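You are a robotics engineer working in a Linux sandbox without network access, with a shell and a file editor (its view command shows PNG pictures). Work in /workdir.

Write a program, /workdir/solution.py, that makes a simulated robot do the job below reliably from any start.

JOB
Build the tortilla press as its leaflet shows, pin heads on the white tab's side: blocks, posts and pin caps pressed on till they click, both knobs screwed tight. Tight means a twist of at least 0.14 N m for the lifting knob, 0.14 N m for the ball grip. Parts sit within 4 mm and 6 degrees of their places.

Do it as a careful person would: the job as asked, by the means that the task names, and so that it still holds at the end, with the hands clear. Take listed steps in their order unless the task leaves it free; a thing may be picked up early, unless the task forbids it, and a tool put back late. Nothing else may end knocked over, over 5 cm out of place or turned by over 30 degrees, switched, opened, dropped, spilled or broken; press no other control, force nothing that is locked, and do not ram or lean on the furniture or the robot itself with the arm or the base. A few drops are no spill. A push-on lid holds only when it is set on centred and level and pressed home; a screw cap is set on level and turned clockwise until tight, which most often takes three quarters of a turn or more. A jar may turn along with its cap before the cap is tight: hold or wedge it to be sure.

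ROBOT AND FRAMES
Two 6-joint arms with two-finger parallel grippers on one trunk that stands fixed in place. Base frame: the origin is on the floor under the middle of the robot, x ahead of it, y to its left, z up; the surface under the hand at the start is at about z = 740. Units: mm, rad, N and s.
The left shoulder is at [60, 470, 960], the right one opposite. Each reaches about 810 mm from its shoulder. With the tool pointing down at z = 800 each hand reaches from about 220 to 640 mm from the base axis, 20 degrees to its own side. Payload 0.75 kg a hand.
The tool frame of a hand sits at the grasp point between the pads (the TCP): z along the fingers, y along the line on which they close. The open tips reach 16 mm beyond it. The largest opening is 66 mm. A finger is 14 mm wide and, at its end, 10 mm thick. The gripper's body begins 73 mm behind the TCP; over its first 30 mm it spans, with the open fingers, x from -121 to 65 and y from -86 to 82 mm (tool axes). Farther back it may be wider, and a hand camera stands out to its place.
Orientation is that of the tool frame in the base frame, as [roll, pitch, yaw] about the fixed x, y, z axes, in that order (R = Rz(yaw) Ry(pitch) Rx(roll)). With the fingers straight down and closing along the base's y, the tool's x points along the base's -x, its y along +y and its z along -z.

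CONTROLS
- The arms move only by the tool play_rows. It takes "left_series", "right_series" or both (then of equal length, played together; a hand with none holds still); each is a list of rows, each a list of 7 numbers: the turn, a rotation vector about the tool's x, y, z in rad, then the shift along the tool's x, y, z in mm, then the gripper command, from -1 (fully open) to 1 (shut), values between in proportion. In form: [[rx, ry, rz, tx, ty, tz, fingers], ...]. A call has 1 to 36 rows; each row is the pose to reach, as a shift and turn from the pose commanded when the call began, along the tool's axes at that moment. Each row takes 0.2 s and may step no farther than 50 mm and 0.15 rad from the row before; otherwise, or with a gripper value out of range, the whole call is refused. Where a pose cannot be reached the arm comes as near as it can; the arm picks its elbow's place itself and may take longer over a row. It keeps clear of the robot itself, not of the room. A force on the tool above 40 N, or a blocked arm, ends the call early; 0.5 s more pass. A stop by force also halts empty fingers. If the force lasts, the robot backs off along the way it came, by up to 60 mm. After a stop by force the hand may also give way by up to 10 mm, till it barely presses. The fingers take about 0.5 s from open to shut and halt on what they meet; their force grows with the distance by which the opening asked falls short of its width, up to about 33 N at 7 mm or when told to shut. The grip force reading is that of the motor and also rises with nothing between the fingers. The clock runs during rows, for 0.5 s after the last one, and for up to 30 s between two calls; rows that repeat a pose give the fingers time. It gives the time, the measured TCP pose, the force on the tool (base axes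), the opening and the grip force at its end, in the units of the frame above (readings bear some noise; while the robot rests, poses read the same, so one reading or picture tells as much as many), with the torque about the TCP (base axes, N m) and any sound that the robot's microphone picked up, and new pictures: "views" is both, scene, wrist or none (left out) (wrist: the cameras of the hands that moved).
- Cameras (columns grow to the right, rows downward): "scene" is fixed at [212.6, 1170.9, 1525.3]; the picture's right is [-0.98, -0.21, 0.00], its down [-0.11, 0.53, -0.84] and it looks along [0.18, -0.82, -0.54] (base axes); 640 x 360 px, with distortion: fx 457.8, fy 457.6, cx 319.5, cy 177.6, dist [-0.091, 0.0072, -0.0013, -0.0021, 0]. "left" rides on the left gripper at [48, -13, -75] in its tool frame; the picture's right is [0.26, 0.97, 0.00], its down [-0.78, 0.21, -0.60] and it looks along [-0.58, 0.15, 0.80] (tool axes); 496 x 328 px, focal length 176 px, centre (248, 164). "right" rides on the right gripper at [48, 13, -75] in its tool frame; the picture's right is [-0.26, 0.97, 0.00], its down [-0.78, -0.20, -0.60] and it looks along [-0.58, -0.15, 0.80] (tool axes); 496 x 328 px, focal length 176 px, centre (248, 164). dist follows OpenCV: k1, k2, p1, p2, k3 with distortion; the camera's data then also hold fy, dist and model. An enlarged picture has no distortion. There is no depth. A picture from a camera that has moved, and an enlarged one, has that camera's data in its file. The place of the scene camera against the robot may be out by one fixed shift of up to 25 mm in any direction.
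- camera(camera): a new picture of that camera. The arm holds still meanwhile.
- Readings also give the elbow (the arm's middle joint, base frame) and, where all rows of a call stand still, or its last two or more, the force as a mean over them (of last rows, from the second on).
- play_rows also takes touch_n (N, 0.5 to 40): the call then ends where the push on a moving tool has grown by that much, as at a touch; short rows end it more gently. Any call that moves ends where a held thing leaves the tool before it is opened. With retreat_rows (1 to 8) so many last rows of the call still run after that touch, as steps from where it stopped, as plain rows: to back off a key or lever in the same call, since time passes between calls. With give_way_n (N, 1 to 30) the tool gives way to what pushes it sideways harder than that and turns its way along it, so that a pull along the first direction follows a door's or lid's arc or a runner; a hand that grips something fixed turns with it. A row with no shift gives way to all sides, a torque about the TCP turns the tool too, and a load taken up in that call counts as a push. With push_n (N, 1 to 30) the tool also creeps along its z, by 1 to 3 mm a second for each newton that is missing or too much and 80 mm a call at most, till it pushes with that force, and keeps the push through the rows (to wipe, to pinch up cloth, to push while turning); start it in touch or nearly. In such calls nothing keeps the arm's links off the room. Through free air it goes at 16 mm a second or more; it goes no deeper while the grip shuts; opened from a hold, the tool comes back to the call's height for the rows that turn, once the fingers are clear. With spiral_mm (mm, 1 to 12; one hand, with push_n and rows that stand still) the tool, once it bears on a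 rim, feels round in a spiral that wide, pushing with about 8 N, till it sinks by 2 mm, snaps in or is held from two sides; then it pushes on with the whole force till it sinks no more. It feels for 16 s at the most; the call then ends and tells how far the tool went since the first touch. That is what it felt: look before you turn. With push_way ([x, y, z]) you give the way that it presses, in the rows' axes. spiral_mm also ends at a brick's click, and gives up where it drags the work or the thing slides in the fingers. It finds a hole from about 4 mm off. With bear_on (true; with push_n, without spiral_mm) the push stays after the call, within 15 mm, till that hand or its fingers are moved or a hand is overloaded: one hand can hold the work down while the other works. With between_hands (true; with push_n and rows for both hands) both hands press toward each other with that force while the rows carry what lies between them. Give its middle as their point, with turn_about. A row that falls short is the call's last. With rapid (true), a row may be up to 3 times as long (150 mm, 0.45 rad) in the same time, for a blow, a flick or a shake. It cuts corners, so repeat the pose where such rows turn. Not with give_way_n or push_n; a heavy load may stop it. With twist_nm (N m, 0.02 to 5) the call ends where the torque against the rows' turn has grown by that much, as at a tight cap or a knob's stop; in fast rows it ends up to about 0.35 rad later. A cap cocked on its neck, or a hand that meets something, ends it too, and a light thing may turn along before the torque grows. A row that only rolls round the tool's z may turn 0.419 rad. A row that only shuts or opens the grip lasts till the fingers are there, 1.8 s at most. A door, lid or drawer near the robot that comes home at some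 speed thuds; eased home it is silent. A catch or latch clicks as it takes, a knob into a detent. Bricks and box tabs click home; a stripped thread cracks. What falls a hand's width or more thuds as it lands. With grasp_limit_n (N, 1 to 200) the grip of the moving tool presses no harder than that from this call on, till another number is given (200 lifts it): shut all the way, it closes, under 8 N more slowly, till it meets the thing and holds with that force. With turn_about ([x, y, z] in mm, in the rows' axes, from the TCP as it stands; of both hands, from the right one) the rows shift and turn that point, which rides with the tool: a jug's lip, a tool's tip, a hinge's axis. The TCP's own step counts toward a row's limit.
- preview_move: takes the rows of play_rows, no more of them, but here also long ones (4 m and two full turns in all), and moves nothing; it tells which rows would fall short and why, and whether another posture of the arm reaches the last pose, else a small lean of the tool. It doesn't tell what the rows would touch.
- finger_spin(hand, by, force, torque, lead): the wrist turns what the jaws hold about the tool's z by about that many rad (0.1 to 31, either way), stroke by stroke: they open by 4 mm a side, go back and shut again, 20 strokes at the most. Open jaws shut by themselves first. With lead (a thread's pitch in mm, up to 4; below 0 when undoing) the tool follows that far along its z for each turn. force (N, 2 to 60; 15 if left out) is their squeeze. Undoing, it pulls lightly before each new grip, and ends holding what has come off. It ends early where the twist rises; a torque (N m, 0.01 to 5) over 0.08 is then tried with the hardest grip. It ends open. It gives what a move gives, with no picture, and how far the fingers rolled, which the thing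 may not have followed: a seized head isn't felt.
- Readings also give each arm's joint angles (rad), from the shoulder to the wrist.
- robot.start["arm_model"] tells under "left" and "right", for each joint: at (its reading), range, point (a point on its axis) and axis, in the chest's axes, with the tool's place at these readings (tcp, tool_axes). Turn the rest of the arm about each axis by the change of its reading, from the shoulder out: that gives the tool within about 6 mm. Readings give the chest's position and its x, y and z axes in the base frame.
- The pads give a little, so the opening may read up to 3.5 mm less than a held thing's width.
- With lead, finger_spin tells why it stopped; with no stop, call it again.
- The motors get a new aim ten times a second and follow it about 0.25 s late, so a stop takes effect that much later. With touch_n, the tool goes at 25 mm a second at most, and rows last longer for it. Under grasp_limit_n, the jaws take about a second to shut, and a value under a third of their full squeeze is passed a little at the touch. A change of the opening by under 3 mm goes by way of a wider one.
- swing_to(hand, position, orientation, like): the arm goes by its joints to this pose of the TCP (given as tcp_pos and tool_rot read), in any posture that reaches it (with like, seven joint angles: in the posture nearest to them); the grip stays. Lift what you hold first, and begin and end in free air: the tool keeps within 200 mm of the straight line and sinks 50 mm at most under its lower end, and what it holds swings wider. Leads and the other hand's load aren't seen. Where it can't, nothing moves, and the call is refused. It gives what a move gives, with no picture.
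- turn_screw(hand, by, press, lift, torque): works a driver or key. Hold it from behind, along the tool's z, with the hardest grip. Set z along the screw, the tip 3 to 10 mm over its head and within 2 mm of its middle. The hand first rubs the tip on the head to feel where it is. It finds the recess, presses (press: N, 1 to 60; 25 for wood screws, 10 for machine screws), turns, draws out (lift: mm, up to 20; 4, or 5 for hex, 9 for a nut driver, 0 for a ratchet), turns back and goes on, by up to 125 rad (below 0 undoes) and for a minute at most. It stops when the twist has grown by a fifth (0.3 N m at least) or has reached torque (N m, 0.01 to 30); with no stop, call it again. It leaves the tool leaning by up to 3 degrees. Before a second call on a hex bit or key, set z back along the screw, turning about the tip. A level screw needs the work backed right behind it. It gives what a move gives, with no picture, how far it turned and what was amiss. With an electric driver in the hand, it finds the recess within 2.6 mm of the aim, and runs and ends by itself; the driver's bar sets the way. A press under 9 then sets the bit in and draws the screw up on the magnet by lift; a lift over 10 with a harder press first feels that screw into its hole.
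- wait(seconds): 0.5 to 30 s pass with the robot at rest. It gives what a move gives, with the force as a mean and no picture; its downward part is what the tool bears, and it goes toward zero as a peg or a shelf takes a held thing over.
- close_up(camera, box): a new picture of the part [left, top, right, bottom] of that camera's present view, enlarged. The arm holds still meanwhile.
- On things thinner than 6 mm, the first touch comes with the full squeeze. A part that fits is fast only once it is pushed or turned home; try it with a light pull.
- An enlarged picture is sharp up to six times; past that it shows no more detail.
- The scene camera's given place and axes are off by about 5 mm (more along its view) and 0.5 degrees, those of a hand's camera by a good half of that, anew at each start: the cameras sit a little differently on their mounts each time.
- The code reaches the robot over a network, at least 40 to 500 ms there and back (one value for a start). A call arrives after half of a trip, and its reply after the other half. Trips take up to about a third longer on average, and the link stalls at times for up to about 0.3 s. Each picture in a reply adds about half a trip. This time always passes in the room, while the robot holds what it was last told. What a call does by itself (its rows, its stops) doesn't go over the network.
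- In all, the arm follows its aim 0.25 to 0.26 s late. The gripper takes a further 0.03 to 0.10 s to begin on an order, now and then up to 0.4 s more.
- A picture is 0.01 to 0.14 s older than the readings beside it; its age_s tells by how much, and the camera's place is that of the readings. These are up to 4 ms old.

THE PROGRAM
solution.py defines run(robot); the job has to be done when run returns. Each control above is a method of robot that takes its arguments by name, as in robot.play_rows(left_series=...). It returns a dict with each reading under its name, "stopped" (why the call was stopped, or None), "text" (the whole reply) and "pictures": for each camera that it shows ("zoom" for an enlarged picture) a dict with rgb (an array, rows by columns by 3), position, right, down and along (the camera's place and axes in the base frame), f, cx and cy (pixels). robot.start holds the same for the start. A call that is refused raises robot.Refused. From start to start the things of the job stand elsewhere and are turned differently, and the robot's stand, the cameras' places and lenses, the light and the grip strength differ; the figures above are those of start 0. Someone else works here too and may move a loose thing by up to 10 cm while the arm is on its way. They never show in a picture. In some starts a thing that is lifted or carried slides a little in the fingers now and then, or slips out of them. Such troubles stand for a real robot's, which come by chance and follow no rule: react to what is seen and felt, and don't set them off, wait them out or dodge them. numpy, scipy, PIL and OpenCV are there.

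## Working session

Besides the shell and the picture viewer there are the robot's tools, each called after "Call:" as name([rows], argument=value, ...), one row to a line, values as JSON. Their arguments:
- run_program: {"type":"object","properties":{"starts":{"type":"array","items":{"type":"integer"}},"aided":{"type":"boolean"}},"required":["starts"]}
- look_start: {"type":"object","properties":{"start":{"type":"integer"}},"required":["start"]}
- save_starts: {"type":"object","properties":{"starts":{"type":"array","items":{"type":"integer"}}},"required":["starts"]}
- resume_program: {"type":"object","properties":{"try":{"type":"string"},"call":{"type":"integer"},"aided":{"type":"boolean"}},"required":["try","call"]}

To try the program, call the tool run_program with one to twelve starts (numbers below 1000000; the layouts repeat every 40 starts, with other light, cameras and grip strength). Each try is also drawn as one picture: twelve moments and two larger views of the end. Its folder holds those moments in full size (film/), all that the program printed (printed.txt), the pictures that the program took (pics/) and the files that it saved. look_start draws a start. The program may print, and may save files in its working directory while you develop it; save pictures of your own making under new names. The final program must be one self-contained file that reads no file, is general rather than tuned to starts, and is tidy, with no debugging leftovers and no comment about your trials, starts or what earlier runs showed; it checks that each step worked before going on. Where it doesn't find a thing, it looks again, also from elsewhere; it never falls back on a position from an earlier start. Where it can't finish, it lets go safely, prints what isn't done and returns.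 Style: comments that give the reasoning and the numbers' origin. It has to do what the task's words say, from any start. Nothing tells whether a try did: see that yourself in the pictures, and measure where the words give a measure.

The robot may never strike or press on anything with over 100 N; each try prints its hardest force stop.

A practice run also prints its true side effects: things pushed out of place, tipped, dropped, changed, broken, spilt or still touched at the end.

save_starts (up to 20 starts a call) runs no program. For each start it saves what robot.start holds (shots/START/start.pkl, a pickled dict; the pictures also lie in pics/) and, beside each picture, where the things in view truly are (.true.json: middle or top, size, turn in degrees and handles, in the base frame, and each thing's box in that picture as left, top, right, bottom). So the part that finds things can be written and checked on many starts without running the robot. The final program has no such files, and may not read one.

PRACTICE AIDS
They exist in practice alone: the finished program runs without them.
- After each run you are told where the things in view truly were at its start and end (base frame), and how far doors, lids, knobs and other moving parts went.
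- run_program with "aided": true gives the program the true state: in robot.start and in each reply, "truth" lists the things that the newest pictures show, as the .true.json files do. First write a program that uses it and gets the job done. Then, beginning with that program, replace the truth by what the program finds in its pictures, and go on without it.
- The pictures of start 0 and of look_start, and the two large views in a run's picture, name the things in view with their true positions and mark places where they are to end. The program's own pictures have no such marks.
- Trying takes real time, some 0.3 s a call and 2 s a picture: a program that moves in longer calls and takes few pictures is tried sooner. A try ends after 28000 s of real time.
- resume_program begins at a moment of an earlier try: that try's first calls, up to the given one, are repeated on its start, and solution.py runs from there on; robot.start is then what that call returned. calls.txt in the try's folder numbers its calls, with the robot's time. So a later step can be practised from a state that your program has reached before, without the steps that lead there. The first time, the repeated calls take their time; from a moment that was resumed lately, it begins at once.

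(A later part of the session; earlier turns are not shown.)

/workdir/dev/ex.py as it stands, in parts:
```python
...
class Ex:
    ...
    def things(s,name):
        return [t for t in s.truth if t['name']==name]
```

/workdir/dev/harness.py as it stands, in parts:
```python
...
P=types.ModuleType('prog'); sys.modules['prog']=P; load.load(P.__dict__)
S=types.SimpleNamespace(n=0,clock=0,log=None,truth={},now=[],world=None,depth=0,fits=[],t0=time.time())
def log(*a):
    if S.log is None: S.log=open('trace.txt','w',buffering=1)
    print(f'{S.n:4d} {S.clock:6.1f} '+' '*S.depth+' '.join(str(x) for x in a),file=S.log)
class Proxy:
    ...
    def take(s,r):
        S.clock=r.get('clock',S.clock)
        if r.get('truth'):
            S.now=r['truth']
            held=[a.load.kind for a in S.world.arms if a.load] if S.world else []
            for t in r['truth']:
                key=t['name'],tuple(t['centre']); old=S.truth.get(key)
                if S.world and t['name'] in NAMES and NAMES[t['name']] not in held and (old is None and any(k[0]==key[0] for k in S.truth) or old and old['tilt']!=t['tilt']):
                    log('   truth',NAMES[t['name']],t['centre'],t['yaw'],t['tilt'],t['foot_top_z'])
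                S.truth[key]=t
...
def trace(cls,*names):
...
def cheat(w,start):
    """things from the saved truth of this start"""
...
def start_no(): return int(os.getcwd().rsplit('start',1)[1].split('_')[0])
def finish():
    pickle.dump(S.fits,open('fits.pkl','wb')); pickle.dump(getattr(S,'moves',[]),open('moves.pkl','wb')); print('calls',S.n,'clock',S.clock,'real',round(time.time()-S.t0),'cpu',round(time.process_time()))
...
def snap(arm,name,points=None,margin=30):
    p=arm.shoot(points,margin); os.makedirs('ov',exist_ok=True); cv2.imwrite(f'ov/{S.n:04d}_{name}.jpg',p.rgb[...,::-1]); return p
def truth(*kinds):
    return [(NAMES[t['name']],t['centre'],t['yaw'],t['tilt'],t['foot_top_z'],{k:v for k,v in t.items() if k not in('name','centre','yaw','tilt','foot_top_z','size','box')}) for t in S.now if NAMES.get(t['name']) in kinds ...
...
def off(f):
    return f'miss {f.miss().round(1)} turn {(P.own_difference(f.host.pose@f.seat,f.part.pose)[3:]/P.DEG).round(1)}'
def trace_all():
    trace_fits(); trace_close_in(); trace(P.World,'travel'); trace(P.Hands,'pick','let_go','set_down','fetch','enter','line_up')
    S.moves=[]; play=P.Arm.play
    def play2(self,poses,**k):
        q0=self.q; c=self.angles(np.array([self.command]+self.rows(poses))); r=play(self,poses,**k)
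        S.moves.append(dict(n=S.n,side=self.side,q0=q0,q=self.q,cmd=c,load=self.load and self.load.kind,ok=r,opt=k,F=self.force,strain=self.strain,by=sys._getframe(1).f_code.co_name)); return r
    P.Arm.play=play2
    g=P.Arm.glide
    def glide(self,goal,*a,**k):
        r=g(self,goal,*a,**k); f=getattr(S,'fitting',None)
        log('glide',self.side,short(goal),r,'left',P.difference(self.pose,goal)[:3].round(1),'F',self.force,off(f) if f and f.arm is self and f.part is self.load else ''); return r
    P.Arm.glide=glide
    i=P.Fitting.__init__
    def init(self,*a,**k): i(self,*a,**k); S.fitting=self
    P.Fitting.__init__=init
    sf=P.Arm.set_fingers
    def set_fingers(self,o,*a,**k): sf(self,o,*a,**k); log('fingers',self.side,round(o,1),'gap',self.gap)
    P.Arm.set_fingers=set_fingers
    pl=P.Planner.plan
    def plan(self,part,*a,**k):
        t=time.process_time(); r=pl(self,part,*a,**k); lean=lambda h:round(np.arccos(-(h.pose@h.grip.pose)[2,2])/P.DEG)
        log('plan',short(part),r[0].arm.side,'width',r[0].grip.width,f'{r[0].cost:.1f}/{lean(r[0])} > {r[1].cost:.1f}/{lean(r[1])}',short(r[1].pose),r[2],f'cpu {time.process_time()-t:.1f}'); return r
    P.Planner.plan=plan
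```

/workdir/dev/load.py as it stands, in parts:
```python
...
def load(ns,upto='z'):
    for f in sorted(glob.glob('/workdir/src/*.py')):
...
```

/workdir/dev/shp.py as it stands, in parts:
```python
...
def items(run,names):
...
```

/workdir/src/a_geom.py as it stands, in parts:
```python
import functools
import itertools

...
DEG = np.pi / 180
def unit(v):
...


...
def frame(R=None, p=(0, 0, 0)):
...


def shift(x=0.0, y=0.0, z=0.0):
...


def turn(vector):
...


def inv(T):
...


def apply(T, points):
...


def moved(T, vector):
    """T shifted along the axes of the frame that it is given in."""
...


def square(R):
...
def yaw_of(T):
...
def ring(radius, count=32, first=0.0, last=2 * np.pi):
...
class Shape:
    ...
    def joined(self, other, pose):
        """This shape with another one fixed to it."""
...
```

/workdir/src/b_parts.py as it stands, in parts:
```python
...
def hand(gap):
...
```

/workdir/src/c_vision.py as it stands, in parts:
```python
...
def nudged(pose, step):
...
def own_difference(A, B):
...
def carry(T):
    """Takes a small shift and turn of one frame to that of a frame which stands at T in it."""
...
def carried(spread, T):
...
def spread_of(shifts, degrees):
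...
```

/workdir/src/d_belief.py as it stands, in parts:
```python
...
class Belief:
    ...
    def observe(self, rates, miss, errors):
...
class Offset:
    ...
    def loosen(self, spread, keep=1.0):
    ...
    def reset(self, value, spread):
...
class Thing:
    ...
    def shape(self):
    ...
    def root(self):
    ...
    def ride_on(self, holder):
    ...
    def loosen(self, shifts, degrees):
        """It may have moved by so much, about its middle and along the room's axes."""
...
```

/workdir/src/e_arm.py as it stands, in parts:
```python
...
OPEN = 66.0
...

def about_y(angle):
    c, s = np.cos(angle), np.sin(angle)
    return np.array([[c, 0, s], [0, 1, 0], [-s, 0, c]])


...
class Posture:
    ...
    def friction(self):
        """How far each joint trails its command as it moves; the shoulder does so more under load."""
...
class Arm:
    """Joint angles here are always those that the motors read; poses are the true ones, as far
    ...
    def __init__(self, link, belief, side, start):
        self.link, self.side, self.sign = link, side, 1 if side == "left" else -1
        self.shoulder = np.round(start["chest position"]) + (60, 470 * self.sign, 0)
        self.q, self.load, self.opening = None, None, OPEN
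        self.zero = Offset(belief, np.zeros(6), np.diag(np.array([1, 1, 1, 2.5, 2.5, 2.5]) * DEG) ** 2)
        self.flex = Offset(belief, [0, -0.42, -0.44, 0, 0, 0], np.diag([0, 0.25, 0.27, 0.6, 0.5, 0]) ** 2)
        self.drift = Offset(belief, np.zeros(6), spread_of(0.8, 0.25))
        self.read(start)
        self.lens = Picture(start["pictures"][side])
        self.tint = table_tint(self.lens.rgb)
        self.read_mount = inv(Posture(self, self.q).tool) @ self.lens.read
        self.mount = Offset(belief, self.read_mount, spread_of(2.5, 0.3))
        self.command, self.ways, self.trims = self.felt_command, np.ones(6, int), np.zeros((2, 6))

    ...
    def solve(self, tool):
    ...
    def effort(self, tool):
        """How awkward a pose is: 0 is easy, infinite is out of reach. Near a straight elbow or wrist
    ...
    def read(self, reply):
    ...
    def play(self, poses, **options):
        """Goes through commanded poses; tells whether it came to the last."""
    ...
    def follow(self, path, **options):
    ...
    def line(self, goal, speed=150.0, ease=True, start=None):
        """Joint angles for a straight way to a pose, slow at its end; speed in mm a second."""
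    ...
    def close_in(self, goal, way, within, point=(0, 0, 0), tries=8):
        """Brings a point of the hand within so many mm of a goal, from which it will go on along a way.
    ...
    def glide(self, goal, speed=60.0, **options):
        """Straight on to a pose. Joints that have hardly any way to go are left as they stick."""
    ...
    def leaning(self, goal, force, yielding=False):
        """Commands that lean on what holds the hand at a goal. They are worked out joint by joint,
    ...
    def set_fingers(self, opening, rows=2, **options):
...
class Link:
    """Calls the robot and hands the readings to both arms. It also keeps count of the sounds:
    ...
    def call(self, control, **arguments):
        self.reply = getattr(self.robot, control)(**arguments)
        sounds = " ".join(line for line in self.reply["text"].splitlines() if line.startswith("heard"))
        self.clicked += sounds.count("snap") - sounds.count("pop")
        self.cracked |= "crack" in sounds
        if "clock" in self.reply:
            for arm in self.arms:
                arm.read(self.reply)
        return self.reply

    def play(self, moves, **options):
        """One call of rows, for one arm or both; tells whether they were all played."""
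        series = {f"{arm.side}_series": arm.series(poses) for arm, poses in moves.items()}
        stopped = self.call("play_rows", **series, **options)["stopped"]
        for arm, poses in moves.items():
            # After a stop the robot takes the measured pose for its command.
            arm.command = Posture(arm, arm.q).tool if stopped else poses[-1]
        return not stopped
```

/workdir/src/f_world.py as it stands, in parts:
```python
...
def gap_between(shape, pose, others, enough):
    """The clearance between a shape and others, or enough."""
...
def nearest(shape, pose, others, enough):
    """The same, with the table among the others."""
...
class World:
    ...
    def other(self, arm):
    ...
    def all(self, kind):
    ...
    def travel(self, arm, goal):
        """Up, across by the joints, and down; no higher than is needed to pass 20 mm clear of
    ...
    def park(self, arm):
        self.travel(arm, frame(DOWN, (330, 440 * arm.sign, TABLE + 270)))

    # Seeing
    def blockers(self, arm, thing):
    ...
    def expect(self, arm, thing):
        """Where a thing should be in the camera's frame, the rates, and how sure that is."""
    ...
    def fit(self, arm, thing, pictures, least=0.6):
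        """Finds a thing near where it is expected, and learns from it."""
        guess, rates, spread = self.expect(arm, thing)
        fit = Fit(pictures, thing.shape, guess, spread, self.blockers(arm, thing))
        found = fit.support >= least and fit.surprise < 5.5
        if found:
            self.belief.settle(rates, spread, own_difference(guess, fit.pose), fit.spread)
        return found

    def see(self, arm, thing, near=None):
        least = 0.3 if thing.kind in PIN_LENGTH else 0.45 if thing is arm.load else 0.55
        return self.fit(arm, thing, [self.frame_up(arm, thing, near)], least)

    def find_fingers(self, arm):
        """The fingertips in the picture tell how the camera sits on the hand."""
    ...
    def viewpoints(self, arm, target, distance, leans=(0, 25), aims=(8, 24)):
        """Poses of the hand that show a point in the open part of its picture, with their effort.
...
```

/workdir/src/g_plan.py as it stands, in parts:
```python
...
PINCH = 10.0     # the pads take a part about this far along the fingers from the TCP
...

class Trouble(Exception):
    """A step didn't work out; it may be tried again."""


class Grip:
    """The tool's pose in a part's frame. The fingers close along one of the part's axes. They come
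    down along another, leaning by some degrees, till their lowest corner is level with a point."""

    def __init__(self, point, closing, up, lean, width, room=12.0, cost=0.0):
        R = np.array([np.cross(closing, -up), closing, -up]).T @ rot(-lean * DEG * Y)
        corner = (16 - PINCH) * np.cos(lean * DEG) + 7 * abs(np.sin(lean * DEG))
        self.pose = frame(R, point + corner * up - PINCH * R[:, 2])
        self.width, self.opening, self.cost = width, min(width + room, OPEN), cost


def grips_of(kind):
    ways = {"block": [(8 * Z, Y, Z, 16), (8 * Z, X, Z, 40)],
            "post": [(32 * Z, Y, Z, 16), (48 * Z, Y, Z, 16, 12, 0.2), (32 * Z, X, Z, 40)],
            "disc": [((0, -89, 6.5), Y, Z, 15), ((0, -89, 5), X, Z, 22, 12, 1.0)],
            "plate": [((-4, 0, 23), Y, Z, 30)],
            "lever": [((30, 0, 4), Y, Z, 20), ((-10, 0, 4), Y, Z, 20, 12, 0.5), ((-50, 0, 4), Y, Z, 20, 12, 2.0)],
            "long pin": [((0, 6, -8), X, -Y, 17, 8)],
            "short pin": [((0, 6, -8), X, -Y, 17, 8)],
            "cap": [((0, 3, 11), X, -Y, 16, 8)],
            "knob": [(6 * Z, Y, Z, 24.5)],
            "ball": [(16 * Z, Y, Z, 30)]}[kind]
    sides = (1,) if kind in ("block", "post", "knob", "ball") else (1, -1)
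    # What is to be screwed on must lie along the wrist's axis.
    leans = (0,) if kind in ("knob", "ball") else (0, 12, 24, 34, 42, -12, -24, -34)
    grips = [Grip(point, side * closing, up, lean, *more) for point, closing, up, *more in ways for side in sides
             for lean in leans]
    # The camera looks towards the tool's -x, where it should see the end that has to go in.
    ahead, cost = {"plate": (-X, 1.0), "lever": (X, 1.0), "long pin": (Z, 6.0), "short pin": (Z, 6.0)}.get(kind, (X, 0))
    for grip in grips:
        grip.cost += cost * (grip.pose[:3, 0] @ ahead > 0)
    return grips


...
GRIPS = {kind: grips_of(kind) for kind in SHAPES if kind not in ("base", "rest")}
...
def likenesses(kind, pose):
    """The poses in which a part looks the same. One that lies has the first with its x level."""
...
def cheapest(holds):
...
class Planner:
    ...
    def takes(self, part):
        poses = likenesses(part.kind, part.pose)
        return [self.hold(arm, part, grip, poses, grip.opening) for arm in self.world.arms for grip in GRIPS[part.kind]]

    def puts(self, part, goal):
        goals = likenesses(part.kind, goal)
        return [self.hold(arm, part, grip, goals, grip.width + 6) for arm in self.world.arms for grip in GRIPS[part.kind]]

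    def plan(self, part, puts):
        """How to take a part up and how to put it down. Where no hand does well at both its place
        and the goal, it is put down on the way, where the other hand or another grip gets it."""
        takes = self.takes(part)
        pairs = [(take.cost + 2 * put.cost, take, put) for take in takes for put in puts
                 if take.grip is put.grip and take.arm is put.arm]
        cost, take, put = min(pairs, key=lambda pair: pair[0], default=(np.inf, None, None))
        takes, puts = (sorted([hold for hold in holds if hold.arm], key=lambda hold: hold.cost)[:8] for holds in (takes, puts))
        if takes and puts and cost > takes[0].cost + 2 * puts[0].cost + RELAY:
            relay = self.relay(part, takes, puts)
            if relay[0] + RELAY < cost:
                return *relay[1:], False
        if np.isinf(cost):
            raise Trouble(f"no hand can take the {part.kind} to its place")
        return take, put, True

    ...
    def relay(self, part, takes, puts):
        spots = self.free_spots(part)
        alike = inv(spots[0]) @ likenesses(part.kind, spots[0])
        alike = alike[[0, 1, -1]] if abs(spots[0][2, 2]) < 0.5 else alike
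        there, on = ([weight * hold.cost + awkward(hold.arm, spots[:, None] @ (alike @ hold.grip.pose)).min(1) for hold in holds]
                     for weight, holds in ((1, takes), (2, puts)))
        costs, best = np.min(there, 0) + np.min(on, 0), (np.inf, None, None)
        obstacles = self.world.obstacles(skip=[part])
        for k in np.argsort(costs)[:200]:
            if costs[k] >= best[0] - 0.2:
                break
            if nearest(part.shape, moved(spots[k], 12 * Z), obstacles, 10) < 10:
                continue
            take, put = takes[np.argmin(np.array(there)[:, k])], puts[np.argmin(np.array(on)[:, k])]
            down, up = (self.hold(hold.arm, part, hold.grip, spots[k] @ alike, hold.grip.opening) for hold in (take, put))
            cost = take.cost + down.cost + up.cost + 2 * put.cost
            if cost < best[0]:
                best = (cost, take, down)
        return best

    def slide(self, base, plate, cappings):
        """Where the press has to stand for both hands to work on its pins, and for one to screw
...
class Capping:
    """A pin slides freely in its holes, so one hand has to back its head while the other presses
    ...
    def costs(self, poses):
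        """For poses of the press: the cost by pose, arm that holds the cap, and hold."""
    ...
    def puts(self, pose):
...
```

```bash
cd /workdir; cat > src/h_skills.py <<'E'
# ----------------------------------------------------------------------------------------------
# Handling the parts
# ----------------------------------------------------------------------------------------------
class Fitting:
    """A held part on its way into a seat on a host. It meets the host lead_in mm before it is home,
    with its nose (a point of its own). inward is the way in, in the seat's axes."""

    def __init__(self, arm, host, seat, lead_in, nose=(0, 0, 0), inward=-Z):
        self.arm, self.part, self.host, self.seat = arm, arm.held, host, seat
        self.lead_in, self.own_nose, self.inward, self.aside = lead_in, np.array(nose, float), inward, np.zeros(2)

    @property
    def way(self):
        return (self.host.pose @ self.seat)[:3, :3] @ self.inward

    @property
    def nose(self):
        return apply(self.part.place.value, self.own_nose)

    def tool(self, short):
        return self.host.pose @ self.seat @ shift(*(np.r_[self.aside, 0] - short * self.inward)) @ inv(self.part.place.value)

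    def miss(self):
        return apply(inv(self.host.pose @ self.seat) @ self.part.pose, self.own_nose) - self.own_nose

    def short(self):
        return -self.miss() @ self.inward


class Hands:
    def __init__(self, world):
        self.world, self.planner = world, Planner(world)

    def go(self, arm, goal, alone=True):
        if alone:
            self.world.park(self.world.other(arm))
        if not self.world.travel(arm, goal):
            raise Trouble("the arm was stopped on its way")

    def rise(self, arm, height=50):
        arm.glide(moved(arm.pose, height * Z))

    # Taking and leaving
    def grasp(self, part, take):
        """Shuts the fingers on a part where it stands."""
        world, arm, grip = self.world, take.arm, take.grip
        hold = inv(part.pose) @ take.pose @ grip.pose
        arm.opening = grip.opening
        self.go(arm, moved(part.pose @ hold, 55 * Z))
        if part.holder:
            self.see_work(arm, part.root)
        if not world.see(arm, part):
            raise Trouble(f"the {part.kind} is not where it was", lost=part)
        # The fingertips wait above all that they might brush while the hand is lined up.
        tips, clear = part.pose @ hold @ shift(z=16), 15
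        while gap_between(hand(round(grip.opening - 16)), moved(part.pose @ hold, clear * Z), world.obstacles(), 4) < 4 and clear < 50:
            clear += 4
        arm.close_in(moved(part.pose @ hold, clear * Z), -Z, 3.0)
        if not world.see(arm, part):
            raise Trouble(f"the {part.kind} is not where it was", lost=part)
        arm.close_in(moved(part.pose @ hold, clear * Z), -Z, 1.2)
        arm.glide(part.pose @ hold)
        arm.set_fingers(0)
        if not -4.5 < arm.gap - grip.width < 2:
            raise Trouble(f"the fingers missed the {part.kind}", lost=part)
        part.ride_on(arm)
        arm.held, arm.hold, arm.width = part, hold, arm.gap
        # The pads centre the part and square it to their faces.
        at_pads = hold @ shift(z=PINCH)
        part.place.loosen(carried(spread_of([0.7, 3, 0.5], [5, 2, 8]), inv(at_pads)))
        pose, rates = part.place.value @ at_pads, carry(at_pads) @ part.place.rates
        world.belief.observe(rates[[1, 3, 5]], own_difference(pose, shift(z=PINCH))[[1, 3, 5]], [0.3, 0.8 * DEG, 0.8 * DEG])

    def pick(self, part, take):
        self.grasp(part, take)
        take.arm.load = part
        self.rise(take.arm, 30)
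        self.see_load(take.arm)

    def see_load(self, arm):
        """Parts slide along the pads and swing between them."""
        part = arm.held
        for shifts, degrees in ((0.5, 1.5), (4, 10)):
            part.place.loosen(carried(spread_of([shifts, 0.1, shifts], [0.2, degrees, 0.2]), inv(arm.hold @ shift(z=PINCH))))
            if self.world.see(arm, part):
                return
        raise Trouble(f"the {part.kind} can't be seen in the fingers")

    def let_go(self, arm, holder=None, room=8):
        arm.held.ride_on(holder)
        arm.held = arm.load = None
        arm.set_fingers(arm.gap + room)

    def fetch(self, part, host, puts):
        """Gets a part into a hand that can do one of these puts. Gives the hand, and the seat on
        the host as the part is turned."""
        seats = [inv(host.pose) @ put.pose if put.arm else None for put in puts]
        for _ in range(4):
            take, put, direct = self.planner.plan(part, puts)
            alike = inv(take.pose) @ part.pose
            self.pick(part, take)
            if direct:
                return take.arm, seats[puts.index(put)] @ alike
            self.set_down(take.arm, put.pose @ alike)
        raise Trouble(f"the {part.kind} didn't get to the right hand")

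    def set_down(self, arm, goal):
        part = arm.load

        def tool(above):
            return moved(goal, above * Z) @ inv(part.place.value)

        self.go(arm, tool(25))
        self.see_load(arm)
        arm.close_in(tool(8), -Z, 3.0)
        arm.glide(tool(-1), 25)
        self.let_go(arm, room=12)
        self.rise(arm, 55)
        part.loosen([1.5, 1.5, 1], [1, 1, 3])
        self.world.see(arm, part)

    # Fitting
    def see_work(self, arm, host, touched=False):
        """The press slides under 3 N, so after a touch it may stand anywhere near its old place."""
        if touched and host.holder:
            host.loosen([0.7, 0.7, 0], [0, 0, 0.5])
        for shifts, degrees in ((1.5, 0.7) if touched else (0, 0), (5, 2.5), (12, 6)):
            host.root.loosen([shifts, shifts, 0], [0, 0, degrees])
            if self.world.see(arm, host):
                return
        raise Trouble(f"the {host.kind} is not where it was", lost=host.root)

    def look_at(self, fitting, touched=False):
        self.see_work(fitting.arm, fitting.host, touched)
        self.see_load(fitting.arm)

    def line_up(self, fitting, above=25):
        """Carries the load to the mouth of its seat, looking at both on the way."""
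        self.go(fitting.arm, moved(fitting.tool(fitting.lead_in + 8), above * Z))
        self.look_at(fitting)
        fitting.arm.close_in(fitting.tool(fitting.lead_in + 8), fitting.way, 2.5)
        self.look_at(fitting)

    def enter(self, fitting, depth, play=(1.2, 1.2)):
        """Tries the mouth till the load goes some mm in. It fits within play mm to either side of
        a place that is known to about 1 mm. Each miss makes the places round it less likely."""
        arm, start = fitting.arm, fitting.aside
        places = np.array(list(itertools.product(np.arange(-3.5, 3.6, 0.5), repeat=2)))

        def fits(place):
            return np.exp(-0.5 * (((places - place) / play) ** 2).sum(1))

        def inside():
            return fitting.short() < fitting.lead_in - depth / 2

        odds = 1 / (1 + (places ** 2).sum(1) / 3) ** 2.5
        for _ in range(12):
            fitting.aside = start + max(places, key=lambda place: odds @ fits(place))
            arm.close_in(fitting.tool(fitting.lead_in + 3), fitting.way, 0.9, fitting.nose, tries=4)
            for more in (0, 1):
                arm.glide(fitting.tool(fitting.lead_in - depth - more), 20)
                if inside():
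                    break
            tried = fitting.miss()[:2] - start
            self.see_work(arm, fitting.host, touched=True)
            # A pin is best seen while its tip is free.
            if fitting.part.kind not in PIN_LENGTH:
                self.see_load(arm)
            if inside():
                fitting.aside = (fitting.aside + start + tried) / 2
                return
            odds *= 1 - 0.85 * fits(tried)
            arm.glide(fitting.tool(fitting.lead_in + 5))
            self.look_at(fitting)
        raise Trouble(f"the {fitting.part.kind} doesn't go in")

    def true_up(self, fitting, within=0.9):
        """Slides a part that lies in its seat to the middle of its play."""
        fitting.aside = np.zeros(2)
        for _ in range(5):
            fitting.arm.glide(fitting.tool(-0.5), 20)
            self.look_at(fitting, touched=True)
            if np.abs(fitting.miss()[:2]).max() < within:
                return
            fitting.aside = np.clip(fitting.aside - 0.6 * fitting.miss()[:2], -2.5, 2.5)

    def leave(self, fitting, room=8):
        """Lets go of a part in its seat, and looks at it from above. Tells how far off it is."""
        self.let_go(fitting.arm, fitting.host, room)
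        self.rise(fitting.arm)
        fitting.part.loosen(1, 1.5)
        self.see_work(fitting.arm, fitting.host, touched=True)
        if not self.world.see(fitting.arm, fitting.part):
            raise Trouble(f"the {fitting.part.kind} can't be seen in its place", lost=fitting.part)

    def reach(self, prod, host, way, alone=True):
        """Brings the shut fingers to 5 mm before the place where a prod bears on a part of the
        host. Gives the poses of the tool for so many mm past that touch."""
        arm, tool = prod.arm, inv(host.pose) @ prod.pose @ prod.grip.pose

        def past(distance):
            return host.pose @ moved(tool, distance * way)

        arm.opening = 0.0
        self.go(arm, moved(past(-12), 30 * Z), alone)
        self.see_work(arm, host)
        arm.close_in(past(-12), host.pose[:3, :3] @ way, 3.0)
        self.see_work(arm, host)
        arm.close_in(past(-5), host.pose[:3, :3] @ way, 1.5)
        return past

    def screw(self, arm):
        """Turns what the fingers hold clockwise till it is tight, stroke by stroke."""
        part, start, middle = arm.held, arm.pose, arm.command
        opening, obstacles = arm.gap + 9, self.world.obstacles(skip=[part])

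        def free(angle):
            return (abs(arm.q[5] - arm.sign * angle) < 2.9
                    and nearest(hand(round(opening)), moved(start @ turn(angle * Z), -2 * Z), obstacles, 2.5) >= 2.5)

        first, last = (way * 0.1 * len(list(itertools.takewhile(free, way * 0.1 * np.arange(1, 21)))) for way in (-1, 1))
        if last - first < 0.6:
            raise Trouble(f"there is no room to turn the {part.kind}")

        def roll(start, end, step, **options):
            angles = np.linspace(start, end, int(abs(end - start) / step) + 2)
            return arm.play([middle @ turn(angle * Z) for angle in angles[1:]], **options)

        def regrip(angle, squeeze):
            arm.set_fingers(opening, rows=3, grasp_limit_n=200)
            roll(angle, first, 0.4)
            arm.set_fingers(0, rows=5, grasp_limit_n=squeeze)

        # Running down, the grip is light, so that it slips before the thread can come to harm.
        angle, turned = 0.0, 0.0
        self.let_go(arm, part.root, 9)
        while turned < 45:
            regrip(angle, 10)
            roll(first, last, 0.28, twist_nm=0.1)
            angle = own_difference(middle, Posture(arm, arm.q).tool)[5]
            turned += angle - first
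            if arm.twist > 0.12 or angle < last - 0.15:
                regrip(angle, 200)
                angle = first
                while angle < last and arm.twist < TWIST:
                    angle += 0.02 if arm.twist > 0.1 else 0.06
                    arm.play([middle @ turn(angle * Z)] * 2)
                if arm.twist >= TWIST:
                    return
        raise Trouble(f"the {part.kind} doesn't get tight")


# 0.14 N m is asked for. The reading includes up to 0.06 N m of the wrist's friction.
TWIST = 0.27
E
python3 - <<'E'
p='/workdir/src/h_skills.py'; s=open(p).read()
s=s.replace("        tips, clear = part.pose @ hold @ shift(z=16), 15\n        while gap_between(hand(round(grip.opening - 16)), moved(part.pose @ hold, clear * Z), world.obstacles(), 4) < 4 and clear < 50:\n            clear += 4\n",
"""        narrow, obstacles = hand(round(max(grip.width - 12, 0))), world.obstacles()
        clear = next((lift for lift in range(15, 55, 4)
                      if gap_between(narrow, moved(part.pose @ hold, lift * Z), obstacles, 5) >= 5), 55)
""")
open(p,'w').write(s)
p='/workdir/src/g_plan.py'; s=open(p).read()
s=s.replace('''class Trouble(Exception):
    """A step didn't work out; it may be tried again."""


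''','')
open(p,'w').write(s)
p='/workdir/src/e_arm.py'; s=open(p).read()
s=s.replace('''def about_y(angle):''','''class Trouble(Exception):
    """A step didn't work out; it may be tried again. lost is a thing that has to be looked for."""

    def __init__(self, what, lost=None):
        super().__init__(what)
        self.lost = lost


def about_y(angle):''')
s=s.replace("        self.q, self.load, self.opening = None, None, OPEN\n","""        self.q, self.opening = None, OPEN
        # The part in the fingers, the same if the arm bears it, and how and how wide it is held.
        self.held = self.load = self.hold = self.width = None
""")
s=s.replace('''        return not stopped
''','''        for arm in self.arms:
            if arm.held and arm.gap < arm.width - 6:
                part = arm.held
                part.ride_on(None)
                arm.held = arm.load = None
                raise Trouble(f"the {part.kind} slipped out of the fingers", lost=part)
        return not stopped
''')
open(p,'w').write(s)
p='/workdir/src/f_world.py'; s=open(p).read()
s=s.replace('''        self.travel(arm, frame(DOWN, (330, 440 * arm.sign, TABLE + 270)))
''','''        goal = frame(DOWN, (330, 440 * arm.sign, TABLE + 270))
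        if np.linalg.norm(arm.pose[:3, 3] - goal[:3, 3]) > 50:
            self.travel(arm, goal)
''')
s=s.replace("0.45 if thing is arm.load else 0.55","0.35 if thing is arm.held and thing.kind == \"knob\" else 0.45 if thing is arm.held else 0.5")
s=s.replace('''        """Finds a thing near where it is expected, and learns from it."""
        guess, rates, spread = self.expect(arm, thing)
        fit = Fit(pictures, thing.shape, guess, spread, self.blockers(arm, thing))
''','''        """Finds a thing near where it is expected, and learns from it."""
        guess, rates, spread = self.expect(arm, thing)
        fit = Fit(pictures, thing.shape, guess, spread, self.blockers(arm, thing))
''')
open(p,'w').write(s)
E
cat > src/k_job.py <<'E'
# ----------------------------------------------------------------------------------------------
# The job, in the leaflet's order
# ----------------------------------------------------------------------------------------------
class Job:
    def __init__(self, robot):
        self.world = World(robot)
        self.hands, self.link = Hands(self.world), self.world.link
        self.planner = self.hands.planner
        self.base, self.uprights, self.capped, self.cappings = None, [], [], {}

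    def steps(self):
        steps = [(f"press a {kind} on", self.upright, kind, seat) for kind, seat in UPRIGHT_SEATS]
        steps += [("lay the disc in", self.disc), ("lay the plate on", self.plate),
                  ("push the long pin in", self.pin, "long pin"),
                  ("screw the lifting knob on", self.knob, "knob", "plate", PLATE_STUD),
                  ("lay the lever between the posts", self.lever), ("push the short pin in", self.pin, "short pin")]
        steps += [(f"cap the {kind}", self.cap, kind) for kind in PIN_LENGTH]
        return steps + [("screw the ball grip on", self.knob, "ball", "lever", LEVER_STUD),
                        ("set plate and lever straight", self.straighten)]

    def loose(self, kind):
        parts = [part for part in self.world.all(kind) if part.root is not self.base]
        return min(parts, key=lambda part: np.linalg.norm(part.middle - self.base.middle))

    def fitted(self, kind):
        return next((part for part in self.world.all(kind) if part.root is self.base), None)

    def bring(self, kind, host, seat, short=0.0, inward=-Z):
        """Fetches a loose part for a seat, in a grip that can take it to so many mm short of it."""
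        part, back = self.loose(kind), shift(*(-short * inward))
        arm, seat = self.hands.fetch(part, host, self.planner.puts(part, host.pose @ seat @ back))
        return arm, seat @ inv(back)

    def rest(self, part, seat, shifts, degrees):
        """A part lies in its seat, within the play that it has there."""
        rates = part.place.rates
        errors = np.r_[shifts, np.array(degrees) * DEG]
        self.world.belief.observe(rates, own_difference(part.place.value, seat), errors)

    # Steps 2 to 4
    def upright(self, kind, seat):
        hands, base, before = self.hands, self.base, self.link.clicked
        arm, seat = self.bring(kind, base, seat)
        fitting = Fitting(arm, base, seat, DOWEL)
        hands.line_up(fitting)
        hands.enter(fitting, 6)
        for short in (0, -2, -4, -6, -9):
            if self.link.clicked <= before:
                arm.glide(fitting.tool(short), 20)
        if self.link.clicked <= before:
            raise Trouble(f"the {kind} doesn't click home")
        hands.let_go(arm, base)
        # From now on it is a piece of the base, and helps to find that.
        self.world.things.remove(fitting.part)
        fitting.part.place.value, base.shape = seat, base.shape.joined(fitting.part.shape, seat)
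        self.uprights.append(fitting.part)
        hands.rise(arm)

    def disc(self):
        hands, base = self.hands, self.base
        arm, seat = self.bring("disc", base, DISC_SEAT)
        fitting = Fitting(arm, base, seat, 3)
        hands.line_up(fitting)
        arm.close_in(fitting.tool(7), fitting.way, 0.9, fitting.nose, tries=4)
        arm.glide(fitting.tool(-1), 20)
        # The recess is only 1.3 mm wider than the disc: rubbed round in it, the disc drops in.
        path = []
        for fitting.aside in [*ring(2.2, 8)[:, :2], np.zeros(2), np.zeros(2)]:
            path.append(arm.solve(fitting.tool(-1.5)))
        arm.follow(path)
        hands.leave(fitting)
        if np.linalg.norm(fitting.miss()[:2]) > 2.5:
            raise Trouble("the disc is not in its recess")
        self.rest(fitting.part, seat, (1, 1, 0.2), (0.1, 0.1, 1.5))

    def plate(self):
        hands, base = self.hands, self.base
        arm, seat = self.bring("plate", base, PLATE_SEAT)
        # The plate's back edge is only 4 mm from the blocks, so it comes down farther from them.
        fitting = Fitting(arm, base, seat, 24, (-AXLE_X, 0, 0))
        fitting.aside = np.array([-14.0, 0])
        hands.line_up(fitting, 45)
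        fitting.aside = np.array([-1.5, 0])
        hands.enter(fitting, 10, (3, 1))
        hands.true_up(fitting)
        hands.leave(fitting)
        self.rest(fitting.part, seat, (3, 3, 0.2), (0.1, 0.1, 3))

    def lever(self):
        hands, base = self.hands, self.base
        arm, seat = self.bring("lever", base, LEVER_SEAT)
        fitting = Fitting(arm, base, seat, 25, (LEVER_HOLE, 0, 0))
        hands.line_up(fitting)
        hands.enter(fitting, 10, (3, 1))
        hands.true_up(fitting)
        hands.leave(fitting)
        self.rest(fitting.part, seat, (3, 3, 0.2), (0.2, 0.1, 3))

    def slide_true(self, kind, seat, nose):
        """Takes hold of the plate or the lever where it lies, and slides it to its place."""
        part = self.fitted(kind)
        take = cheapest(self.planner.takes(part))
        if take.arm is None:
            raise Trouble(f"no hand can take hold of the {kind}")
        self.hands.grasp(part, take)
        fitting = Fitting(take.arm, self.base, seat, 0, nose)
        self.hands.true_up(fitting)
        self.hands.leave(fitting)
        self.rest(part, seat, (3, 3, 0.2), (0.2, 0.1, 3))

    # Steps 5 and 8
    def pin(self, kind):
        if not self.fitted(kind):
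            self.thread(kind)
        self.push_home(self.fitted(kind))

    def thread(self, kind):
        """Leads a pin through its three holes. Once its tip is in the last, a held pin binds, so it
        is let go 18 mm short of home."""
        hands, base, length = self.hands, self.base, PIN_LENGTH[kind]
        arm, seat = self.bring(kind, base, PIN_SEATS[kind], 16, Z)
        fitting = Fitting(arm, base, seat, length, (0, 0, length), Z)
        hands.line_up(fitting)
        hands.enter(fitting, 8, (2, 2))
        aside, wiggles = fitting.aside, list(ring(1.8, 7, 0, 14 * np.pi / 3)[:, :2])
        while fitting.short() > 21:
            before = fitting.short()
            arm.glide(fitting.tool(max(before - 11, 18)), 20)
            hands.see_work(arm, base, touched=True)
            fitting.aside = aside * fitting.short() / length
            if fitting.short() > max(before - 5, 21):
                if not wiggles:
                    arm.glide(fitting.tool(length + 8), 30)
                    raise Trouble(f"the {kind} sticks")
                fitting.aside = fitting.aside + wiggles.pop()
                arm.glide(fitting.tool(fitting.short() + 4), 20)
        short = fitting.short()
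        hands.let_go(arm, base, 6)
        fitting.part.place.reset(PIN_SEATS[kind] @ shift(0, 0.8, -short), spread_of([0.5, 0.3, 2], [0.4, 0.5, 0.1]))
        hands.rise(arm)

    def push_home(self, pin):
        hands, base, seat = self.hands, self.base, PIN_SEATS[pin.kind]
        for _ in range(4):
            short = -(inv(seat) @ pin.place.value)[2, 3]
            prod = self.planner.prod(pin, base.pose @ seat, self.world.arms)
            prod.pose = prod.pose @ shift(z=-short)
            arm, past = prod.arm, hands.reach(prod, base, Y)
            arm.glide(past(short + 1.5), 20)
            arm.glide(past(short - 12))
            pin.place.reset(seat @ shift(0, 0.8, -1), spread_of([0.5, 0.3, 4], [0.4, 0.5, 0.1]))
            arm.opening = 50.0
            hands.rise(arm, 60)
            hands.see_work(arm, base, touched=True)
            if self.world.see(arm, pin) and (inv(seat) @ pin.place.value)[2, 3] > -2.5:
                return
        raise Trouble(f"the {pin.kind} doesn't go home")

    # Steps 6 and 10
    def knob(self, kind, host_kind, stud):
        hands, host = self.hands, self.fitted(host_kind)
        arm, seat = self.bring(kind, host, shift(*stud))
        # It slips over the stud's tip and meets the thread 4 mm above its seat.
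        fitting = Fitting(arm, host, seat, 11)
        hands.line_up(fitting)
        hands.enter(fitting, 6)
        arm.glide(fitting.tool(max(fitting.short() - 1.5, 2.5)), 20)
        hands.screw(arm)
        arm.set_fingers(arm.gap + 9)
        hands.rise(arm)
        fitting.part.holder = host
        fitting.part.place.reset(seat @ shift(z=1), spread_of(0.3, 0.2))
        host.loosen([2, 2, 0], [0, 0, 2])
        hands.see_work(arm, host, touched=True)

    # Step 9
    def slide_press(self):
        hands, base, plate = self.hands, self.base, self.fitted("plate")
        for kind in PIN_LENGTH:
            if kind not in self.cappings:
                self.cappings[kind] = Capping(self.world, base, self.fitted(kind))
        plan = self.planner.slide(base, plate, [self.cappings[kind] for kind in PIN_LENGTH if kind not in self.capped])
        if plan:
            take, goal = plan
            arm, place = take.arm, plate.place.value
            hands.grasp(plate, take)
            carrying = inv(arm.pose) @ base.pose
            arm.follow(arm.line(moved(goal @ inv(carrying), -Z), 30))
            base.place.value = frame(rot(yaw_of(arm.pose @ carrying) * Z), np.r_[(arm.pose @ carrying)[:2, 3], base.pose[2, 3]])
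            base.loosen([4, 4, 0], [0, 0, 3])
            fitting = Fitting(arm, base, PLATE_SEAT, 0, (60, 0, 0))
            hands.look_at(fitting)
            hands.leave(fitting)
            self.rest(plate, PLATE_SEAT, (3, 3, 0.2), (0.1, 0.1, 3))

    def cap(self, kind):
        hands, base, pin = self.hands, self.base, self.fitted(kind)
        if kind not in self.cappings or self.cappings[kind].costs(base.pose[None]).min() > 3:
            self.slide_press()
        before = self.link.clicked
        arm, seat = hands.fetch(self.loose("cap"), base, self.cappings[kind].puts(base.pose))
        # The pin lies 0.8 mm under the holes' middle, and the cap goes 9 mm onto it.
        fitting = Fitting(arm, base, moved(seat, -0.8 * Z), 9)
        hands.line_up(fitting)
        home = base.pose @ PIN_SEATS[kind]
        prod = self.planner.prod(pin, home, [self.world.other(arm)], [(hand(22), fitting.tool(0))])
        backer, past = prod.arm, hands.reach(prod, base, Y, alone=False)
        backer.glide(past(0.5), 20)
        hands.enter(fitting, 5, (1.6, 1.6))
        # Both hands lean on the pin harder and harder. Till it clicks, the cap stands 4 mm farther
        # out; the hands share that, so that neither cap nor head bears on the wood.
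        ahead = -1.0
        for force in (4, 7, 10, 13, 16, 19, 22, 25, 28):
            if self.link.clicked > before:
                break
            self.link.play({arm: arm.leaning(fitting.tool(1), force * fitting.way),
                            backer: backer.leaning(past(ahead), -force * fitting.way, yielding=True)})
            ahead += np.clip(2.5 - fitting.short(), 0, 2)
        self.link.play({arm: arm.leaning(arm.pose, 0 * X, yielding=True), backer: backer.leaning(backer.pose, 0 * X, yielding=True)})
        backer.glide(past(-14))
        hands.rise(backer)
        if self.link.clicked <= before:
            arm.glide(fitting.tool(17))
            raise Trouble(f"the cap doesn't click onto the {kind}")
        hands.let_go(arm, base, 6)
        fitting.part.place.reset(fitting.seat, spread_of(0.7, 0.5))
        self.capped.append(kind)
        hands.rise(arm)

    def straighten(self):
        for kind, seat, nose in (("plate", PLATE_SEAT, (60, 0, 0)), ("lever", LEVER_SEAT, (-100, 0, 0))):
            part = self.fitted(kind)
            if abs(apply(part.place.value, nose)[1]) > 2:
                self.slide_true(kind, seat, nose)
E
python3 - <<'E'
p='/workdir/dev/harness.py'; s=open(p).read()
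s=s.replace("held=[a.load.kind for a in S.world.arms if a.load]","held=[a.held.kind for a in S.world.arms if a.held]")
s=s.replace("trace(P.Hands,'pick','let_go','set_down','fetch','enter','line_up')","trace(P.Hands,'grasp','let_go','set_down','enter','line_up','true_up','reach','screw'); trace(P.Job,'thread','push_home','slide_press','slide_true')")
s=s.replace("off(f) if f and f.arm is self and f.part is self.load else ''","off(f) if f and f.arm is self and f.part is self.held else ''")
s=s.replace('''    sf=P.Arm.set_fingers''','''    lp=P.Link.play
    def lplay(self,moves,**k):
        r=lp(self,moves,**k); by=sys._getframe(2).f_code.co_name,sys._getframe(3).f_code.co_name; f=getattr(S,'fitting',None)
        if len(moves)>1: log('both',[(a.side,a.force,a.pose[:3,3].round(1)) for a in moves],off(f))
        elif 'screw' in by or 'roll' in by:
            a=next(iter(moves)); log('roll q6',round(a.q[5],3),'cmd',round(a.angles(a.command)[5],3),'twist',round(a.twist,2),'gap',a.gap,'z',a.pose[2,3].round(1),'F',a.force)
        return r
    P.Link.play=lplay
    lv=P.Hands.leave
    def leave(self,f,*a,**k): lv(self,f,*a,**k); log('left',f.part.kind,off(f),truth(f.part.kind,'base'))
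    P.Hands.leave=leave
    sf=P.Arm.set_fingers''')
open(p,'w').write(s)
E
cat > solution.py <<'E'
import sys; sys.path.insert(0,'/workdir/dev')
from harness import *
from prog import *
def run(robot):
    trace_all()
    J=Job(Proxy(robot)); w=S.world=J.world; cheat(w,start_no()); H=J.hands; base=J.base=w.all('base')[0]
    for a in w.arms: w.park(a)
    for a in w.arms[::-1]:
        H.go(a,w.viewpoints(a,np.array([400,100*a.sign,750]),260)[0][1]); w.find_fingers(a); w.see(a,base)
    for name,f,*a in J.steps():
        try: log('#### step',name); f(*a); log('clicked',w.link.clicked); snap([x for x in w.arms if x.pose[2,3]<950][0],'end')
        except Exception:
            traceback.print_exc(limit=-3)
            for x in w.arms: snap(x,'fail')
            break
    finish()
E
cd dev; python3 -c "
from harness import *; trace_all()"
```

```text
(no output)
```

```bash
cd /workdir; cat > dev/mock.py <<'E'
"""A kinematic stand-in for the robot, with perfect sight: finds slips of the pen and planning failures."""
import sys; sys.path.insert(0,'/workdir/dev')
from harness import *
from prog import *
from scipy.spatial.transform import Rotation
class Mock:
    Refused=Exception
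    def __init__(s,n): s.start=pickle.load(open(f'/workdir/shots/{n}/start.pkl','rb')); s.r={k:v for k,v in s.start.items() if k!='pictures'}; s.cmd={}; s.done=set(); s.turned=0; s.width=0
    def play_rows(s,**k):
        r=dict(s.r,text='',stopped=None); f=getattr(S,'fitting',None)
        for a in S.world.arms:
            rows=k.get(a.side+'_series')
            if not rows: continue
            assert len(rows)<=36; R=np.array([[0]*6+[0]]+rows)
            T=[nudged(a.command,np.r_[x[3:6],x[:3]]) for x in R]
            for A,B in zip(T,T[1:]):
                d=own_difference(A,B); assert np.linalg.norm(d[:3])<=50 and (np.linalg.norm(d[3:])<=.15 or np.abs(d[:5]).max()<1e-4 and abs(d[5])<.419),d
            c=a.angles(T[-1]); q=c-a.sag(c); q=c-a.sag(q)-(2*a.ways-1)*Posture(a,q).friction(); t=Posture(a,q).tool
            if not np.isfinite(a.effort(t)) and (a.angles(t)[2]<.25 or abs(a.angles(t)[5])>3.1): log('OUT OF REACH',a.side,t[:3,3],q)
            r[a.side+'_tcp_pos']=t[:3,3]; r[a.side+'_tool_rot']=Rotation.from_matrix(t[:3,:3]).as_euler('xyz')
            names=[x.name for x in traceback.extract_stack()]
            if 'grasp' in names and 'set_fingers' in names: s.width=S.take.grip.width-.5
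            r[a.side+'_finger_gap']=a.opening if a.opening else (s.width if a.held or 'grasp' in names or 'screw' in names else 0)
            r[a.side+'_torque']=[0,0,0]
            if 'screw' in names:
                if 'twist_nm' in k: s.turned+=abs(R[-1][2])
                if s.turned>19: r[a.side+'_torque']=[0,0,.3]
            else: s.turned=0
        if f and f.part not in s.done and f.arm.held is f.part and (f.part.kind in('block','post') and f.short()<2 or sum('series' in x for x in k)==2): s.done.add(f.part); r['text']='heard: snap'
        r['clock']=s.r['clock']+.2*len(next(v for x,v in k.items() if 'series' in x))+.6; s.r=r; return r
if __name__=='__main__':
    trace_all(); World.see=lambda *a,**k:True; World.find_fingers=lambda *a:True
    g=Hands.grasp
    def grasp(self,part,take): S.take=take; return g(self,part,take)
    Hands.grasp=grasp
    os.makedirs('/tmp/mock',exist_ok=True)
    for n in map(int,sys.argv[1:]):
        S.truth={}; S.world=None; S.n=0; S.log=open(f'/tmp/mock/{n}.txt','w',buffering=1); S.fitting=None; t=time.time()
        J=Job(Proxy(Mock(n))); w=S.world=J.world; cheat(w,n); J.base=w.all('base')[0]
        try:
            for name,f,*a in J.steps(): log('#### step',name); f(*a)
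            print(n,'ok',S.n,round(S.clock),'cpu',round(time.time()-t))
        except Exception: print(n,name); traceback.print_exc(limit=-4)
E
cd dev; timeout 500 python3 mock.py 0 2 2>&1 | tail -30
```

```text
Traceback (most recent call last):
  File "/workdir/dev/mock.py", line 41, in <module>
    for name,f,*a in J.steps(): log('#### step',name); f(*a)
                                                       ~^^^^
  File "/workdir/src/k_job.py", line 216, in cap
    self.link.play({arm: arm.leaning(fitting.tool(1), force * fitting.way),
    ~~~~~~~~~~~~~~^^^^^^^^^^^^^^^^^^^^^^^^^^^^^^^^^^^^^^^^^^^^^^^^^^^^^^^^^
  File "/workdir/dev/harness.py", line 149, in lplay
    r=lp(self,moves,**k); by=sys._getframe(2).f_code.co_name,sys._getframe(3).f_code.co_name; f=getattr(S,'fitting',None)
                                                             ~~~~~~~~~~~~~^^^
ValueError: call stack is not deep enough
Traceback (most recent call last):
  File "/workdir/src/k_job.py", line 31, in bring
    arm, seat = self.hands.fetch(part, host, self.planner.puts(part, host.pose @ seat @ back))
                ~~~~~~~~~~~~~~~~^^^^^^^^^^^^^^^^^^^^^^^^^^^^^^^^^^^^^^^^^^^^^^^^^^^^^^^^^^^^^^
  File "/workdir/src/h_skills.py", line 99, in fetch
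    take, put, direct = self.planner.plan(part, puts)
                        ~~~~~~~~~~~~~~~~~^^^^^^^^^^^^
  File "/workdir/dev/harness.py", line 163, in plan
    t=time.process_time(); r=pl(self,part,*a,**k); lean=lambda h:round(np.arccos(-(h.pose@h.grip.pose)[2,2])/P.DEG)
                             ~~^^^^^^^^^^^^^^^^^^
  File "/workdir/src/g_plan.py", line 148, in plan
    raise Trouble(f"no hand can take the {part.kind} to its place")
prog.Trouble: no hand can take the lever to its place
0 cap the long pin
2 lay the lever between the posts
```

```bash
cd /workdir; python3 - <<'E'
p='/workdir/src/g_plan.py'; s=open(p).read()
s=s.replace('''        self.width, self.opening, self.cost = width, min(width + room, OPEN), cost
''','''        self.width, self.opening, self.cost = width, min(width + room, OPEN), cost
        self.up, self.square = up, self

    def slanted(self, degrees):
        """The same grip with the hand leaning sideways, for a part that is out of reach otherwise.
        The part tips as the pads shut, and ends in the square grip."""
        grip = copy.copy(self)
        along = unit(np.cross(self.pose[:3, 1], self.up))
        pinch = apply(self.pose, PINCH * Z)
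        lift = self.opening / 2 * abs(np.sin(degrees * DEG)) - 1
        grip.pose = shift(*(pinch + lift * self.up)) @ turn(degrees * DEG * along) @ shift(*-pinch) @ self.pose
        grip.cost = self.cost + 1.5
        return grip
''')
s=s.replace('''        poses = likenesses(part.kind, part.pose)
        return [self.hold(arm, part, grip, poses, grip.opening) for arm in self.world.arms for grip in GRIPS[part.kind]]
''','''        poses, arms, grips = likenesses(part.kind, part.pose), self.world.arms, GRIPS[part.kind]
        takes = [self.hold(arm, part, grip, poses, grip.opening) for arm in arms for grip in grips]
        if cheapest(takes).cost > 1.5 and part.holder is None:
            takes += [self.hold(arm, part, grip.slanted(degrees), poses, grip.opening)
                      for arm in arms for grip in grips for degrees in (15, -15)]
        return takes
''')
s=s.replace("                 if take.grip is put.grip and take.arm is put.arm]","                 if take.arm and take.arm is put.arm and take.grip.square is put.grip]")
s=s.replace("spots[:, None] @ (alike @ hold.grip.pose)).min(1) for hold in holds]","spots[:, None] @ (alike @ hold.grip.square.pose)).min(1)\n                      for hold in holds]")
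s=s.replace("self.hold(hold.arm, part, hold.grip, spots[k] @ alike, hold.grip.opening) for hold in (take, put))","self.hold(hold.arm, part, hold.grip.square, spots[k] @ alike, hold.grip.opening)\n                        for hold in (take, put))")
s=s.replace('''    # What is to be screwed on must lie along the wrist's axis.
    leans = (0,) if kind in ("knob", "ball") else (0, 12, 24, 34, 42, -12, -24, -34)
    grips = [Grip(point, side * closing, up, lean, *more) for point, closing, up, *more in ways for side in sides
             for lean in leans]
''','''    grips = [Grip(point, side * closing, up, lean, *more) for point, closing, up, *more in ways for side in sides
             for lean in (0, 12, 24, 34, 42, -12, -24, -34)]
''')
s=s.replace('''        goals = likenesses(part.kind, goal)
        return [self.hold(arm, part, grip, goals, grip.width + 6) for arm in self.world.arms for grip in GRIPS[part.kind]]
''','''        # What is to be screwed on must lie along the wrist's axis.
        goals, grips = likenesses(part.kind, goal), GRIPS[part.kind][:1 if part.kind in ("knob", "ball") else None]
        return [self.hold(arm, part, grip, goals, grip.width + 6) for arm in self.world.arms for grip in grips]
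''')
open(p,'w').write(s)
p='/workdir/src/a_geom.py'; s=open(p).read()
s=s.replace("import functools\n","import copy\nimport functools\n")
open(p,'w').write(s)
p='/workdir/src/h_skills.py'; s=open(p).read()
s=s.replace('''        arm.held, arm.hold, arm.width = part, hold, arm.gap
''','''        arm.held, arm.hold, arm.width = part, hold @ inv(grip.pose) @ grip.square.pose, arm.gap
        if grip is not grip.square:
            part.place.reset(inv(arm.hold), carried(spread_of(2, 2), inv(arm.hold @ shift(z=PINCH))))
''')
s=s.replace("at_pads = hold @ shift(z=PINCH)","at_pads = arm.hold @ shift(z=PINCH)")
open(p,'w').write(s)
p='/workdir/dev/harness.py'; s=open(p).read()
s=s.replace("by=sys._getframe(2).f_code.co_name,sys._getframe(3).f_code.co_name;","by=[x.name for x in traceback.extract_stack()];")
s=s.replace("'width',r[0].grip.width,","'width',r[0].grip.width,'slant'*(r[0].grip is not r[0].grip.square),")
open(p,'w').write(s)
E
cd dev; (timeout 560 python3 mock.py 0 2 4 6 8 10 12 14 16 18 > /tmp/m1.txt 2>&1 &  timeout 560 python3 mock.py 1 3 5 7 9 11 13 15 17 19 > /tmp/m2.txt 2>&1; wait); cat /tmp/m1.txt /tmp/m2.txt | grep -v "^  "; grep -c OUT /tmp/mock/*.txt | tr '\n' ' '
```

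```text
/workdir/dev/harness.py:163: RuntimeWarning: invalid value encountered in arccos
Traceback (most recent call last):
ValueError: cannot convert float NaN to integer
Traceback (most recent call last):
prog.Trouble: no hand can take the lever to its place
Traceback (most recent call last):
prog.Trouble: no hand can take the lever to its place
Traceback (most recent call last):
prog.Trouble: no hand can take the ball to its place
0 cap the short pin
2 lay the lever between the posts
4 ok 480 969 cpu 70
6 ok 381 837 cpu 56
8 ok 421 905 cpu 64
10 lay the lever between the posts
12 ok 351 728 cpu 44
14 ok 412 832 cpu 43
16 ok 446 868 cpu 50
18 screw the ball grip on
Traceback (most recent call last):
prog.Trouble: no hand can take the long pin to its place
Traceback (most recent call last):
prog.Trouble: no hand can take the lever to its place
1 ok 385 845 cpu 56
3 ok 464 916 cpu 56
5 ok 356 768 cpu 49
7 ok 369 795 cpu 55
9 push the long pin in
11 ok 359 773 cpu 51
13 lay the lever between the posts
15 ok 335 715 cpu 47
17 ok 333 714 cpu 53
19 ok 360 775 cpu 41
/tmp/mock/0.txt:0 /tmp/mock/1.txt:0 /tmp/mock/10.txt:0 /tmp/mock/11.txt:0 /tmp/mock/12.txt:0 /tmp/mock/13.txt:0 /tmp/mock/14.txt:0 /tmp/mock/15.txt:0 /tmp/mock/16.txt:0 /tmp/mock/17.txt:0 /tmp/mock/18.txt:0 /tmp/mock/19.txt:0 /tmp/mock/2.txt:0 /tmp/mock/3.txt:0 /tmp/mock/4.txt:2 /tmp/mock/5.txt:0 /tmp/mock/6.txt:0 /tmp/mock/7.txt:0 /tmp/mock/8.txt:3 /tmp/mock/9.txt:0 
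```

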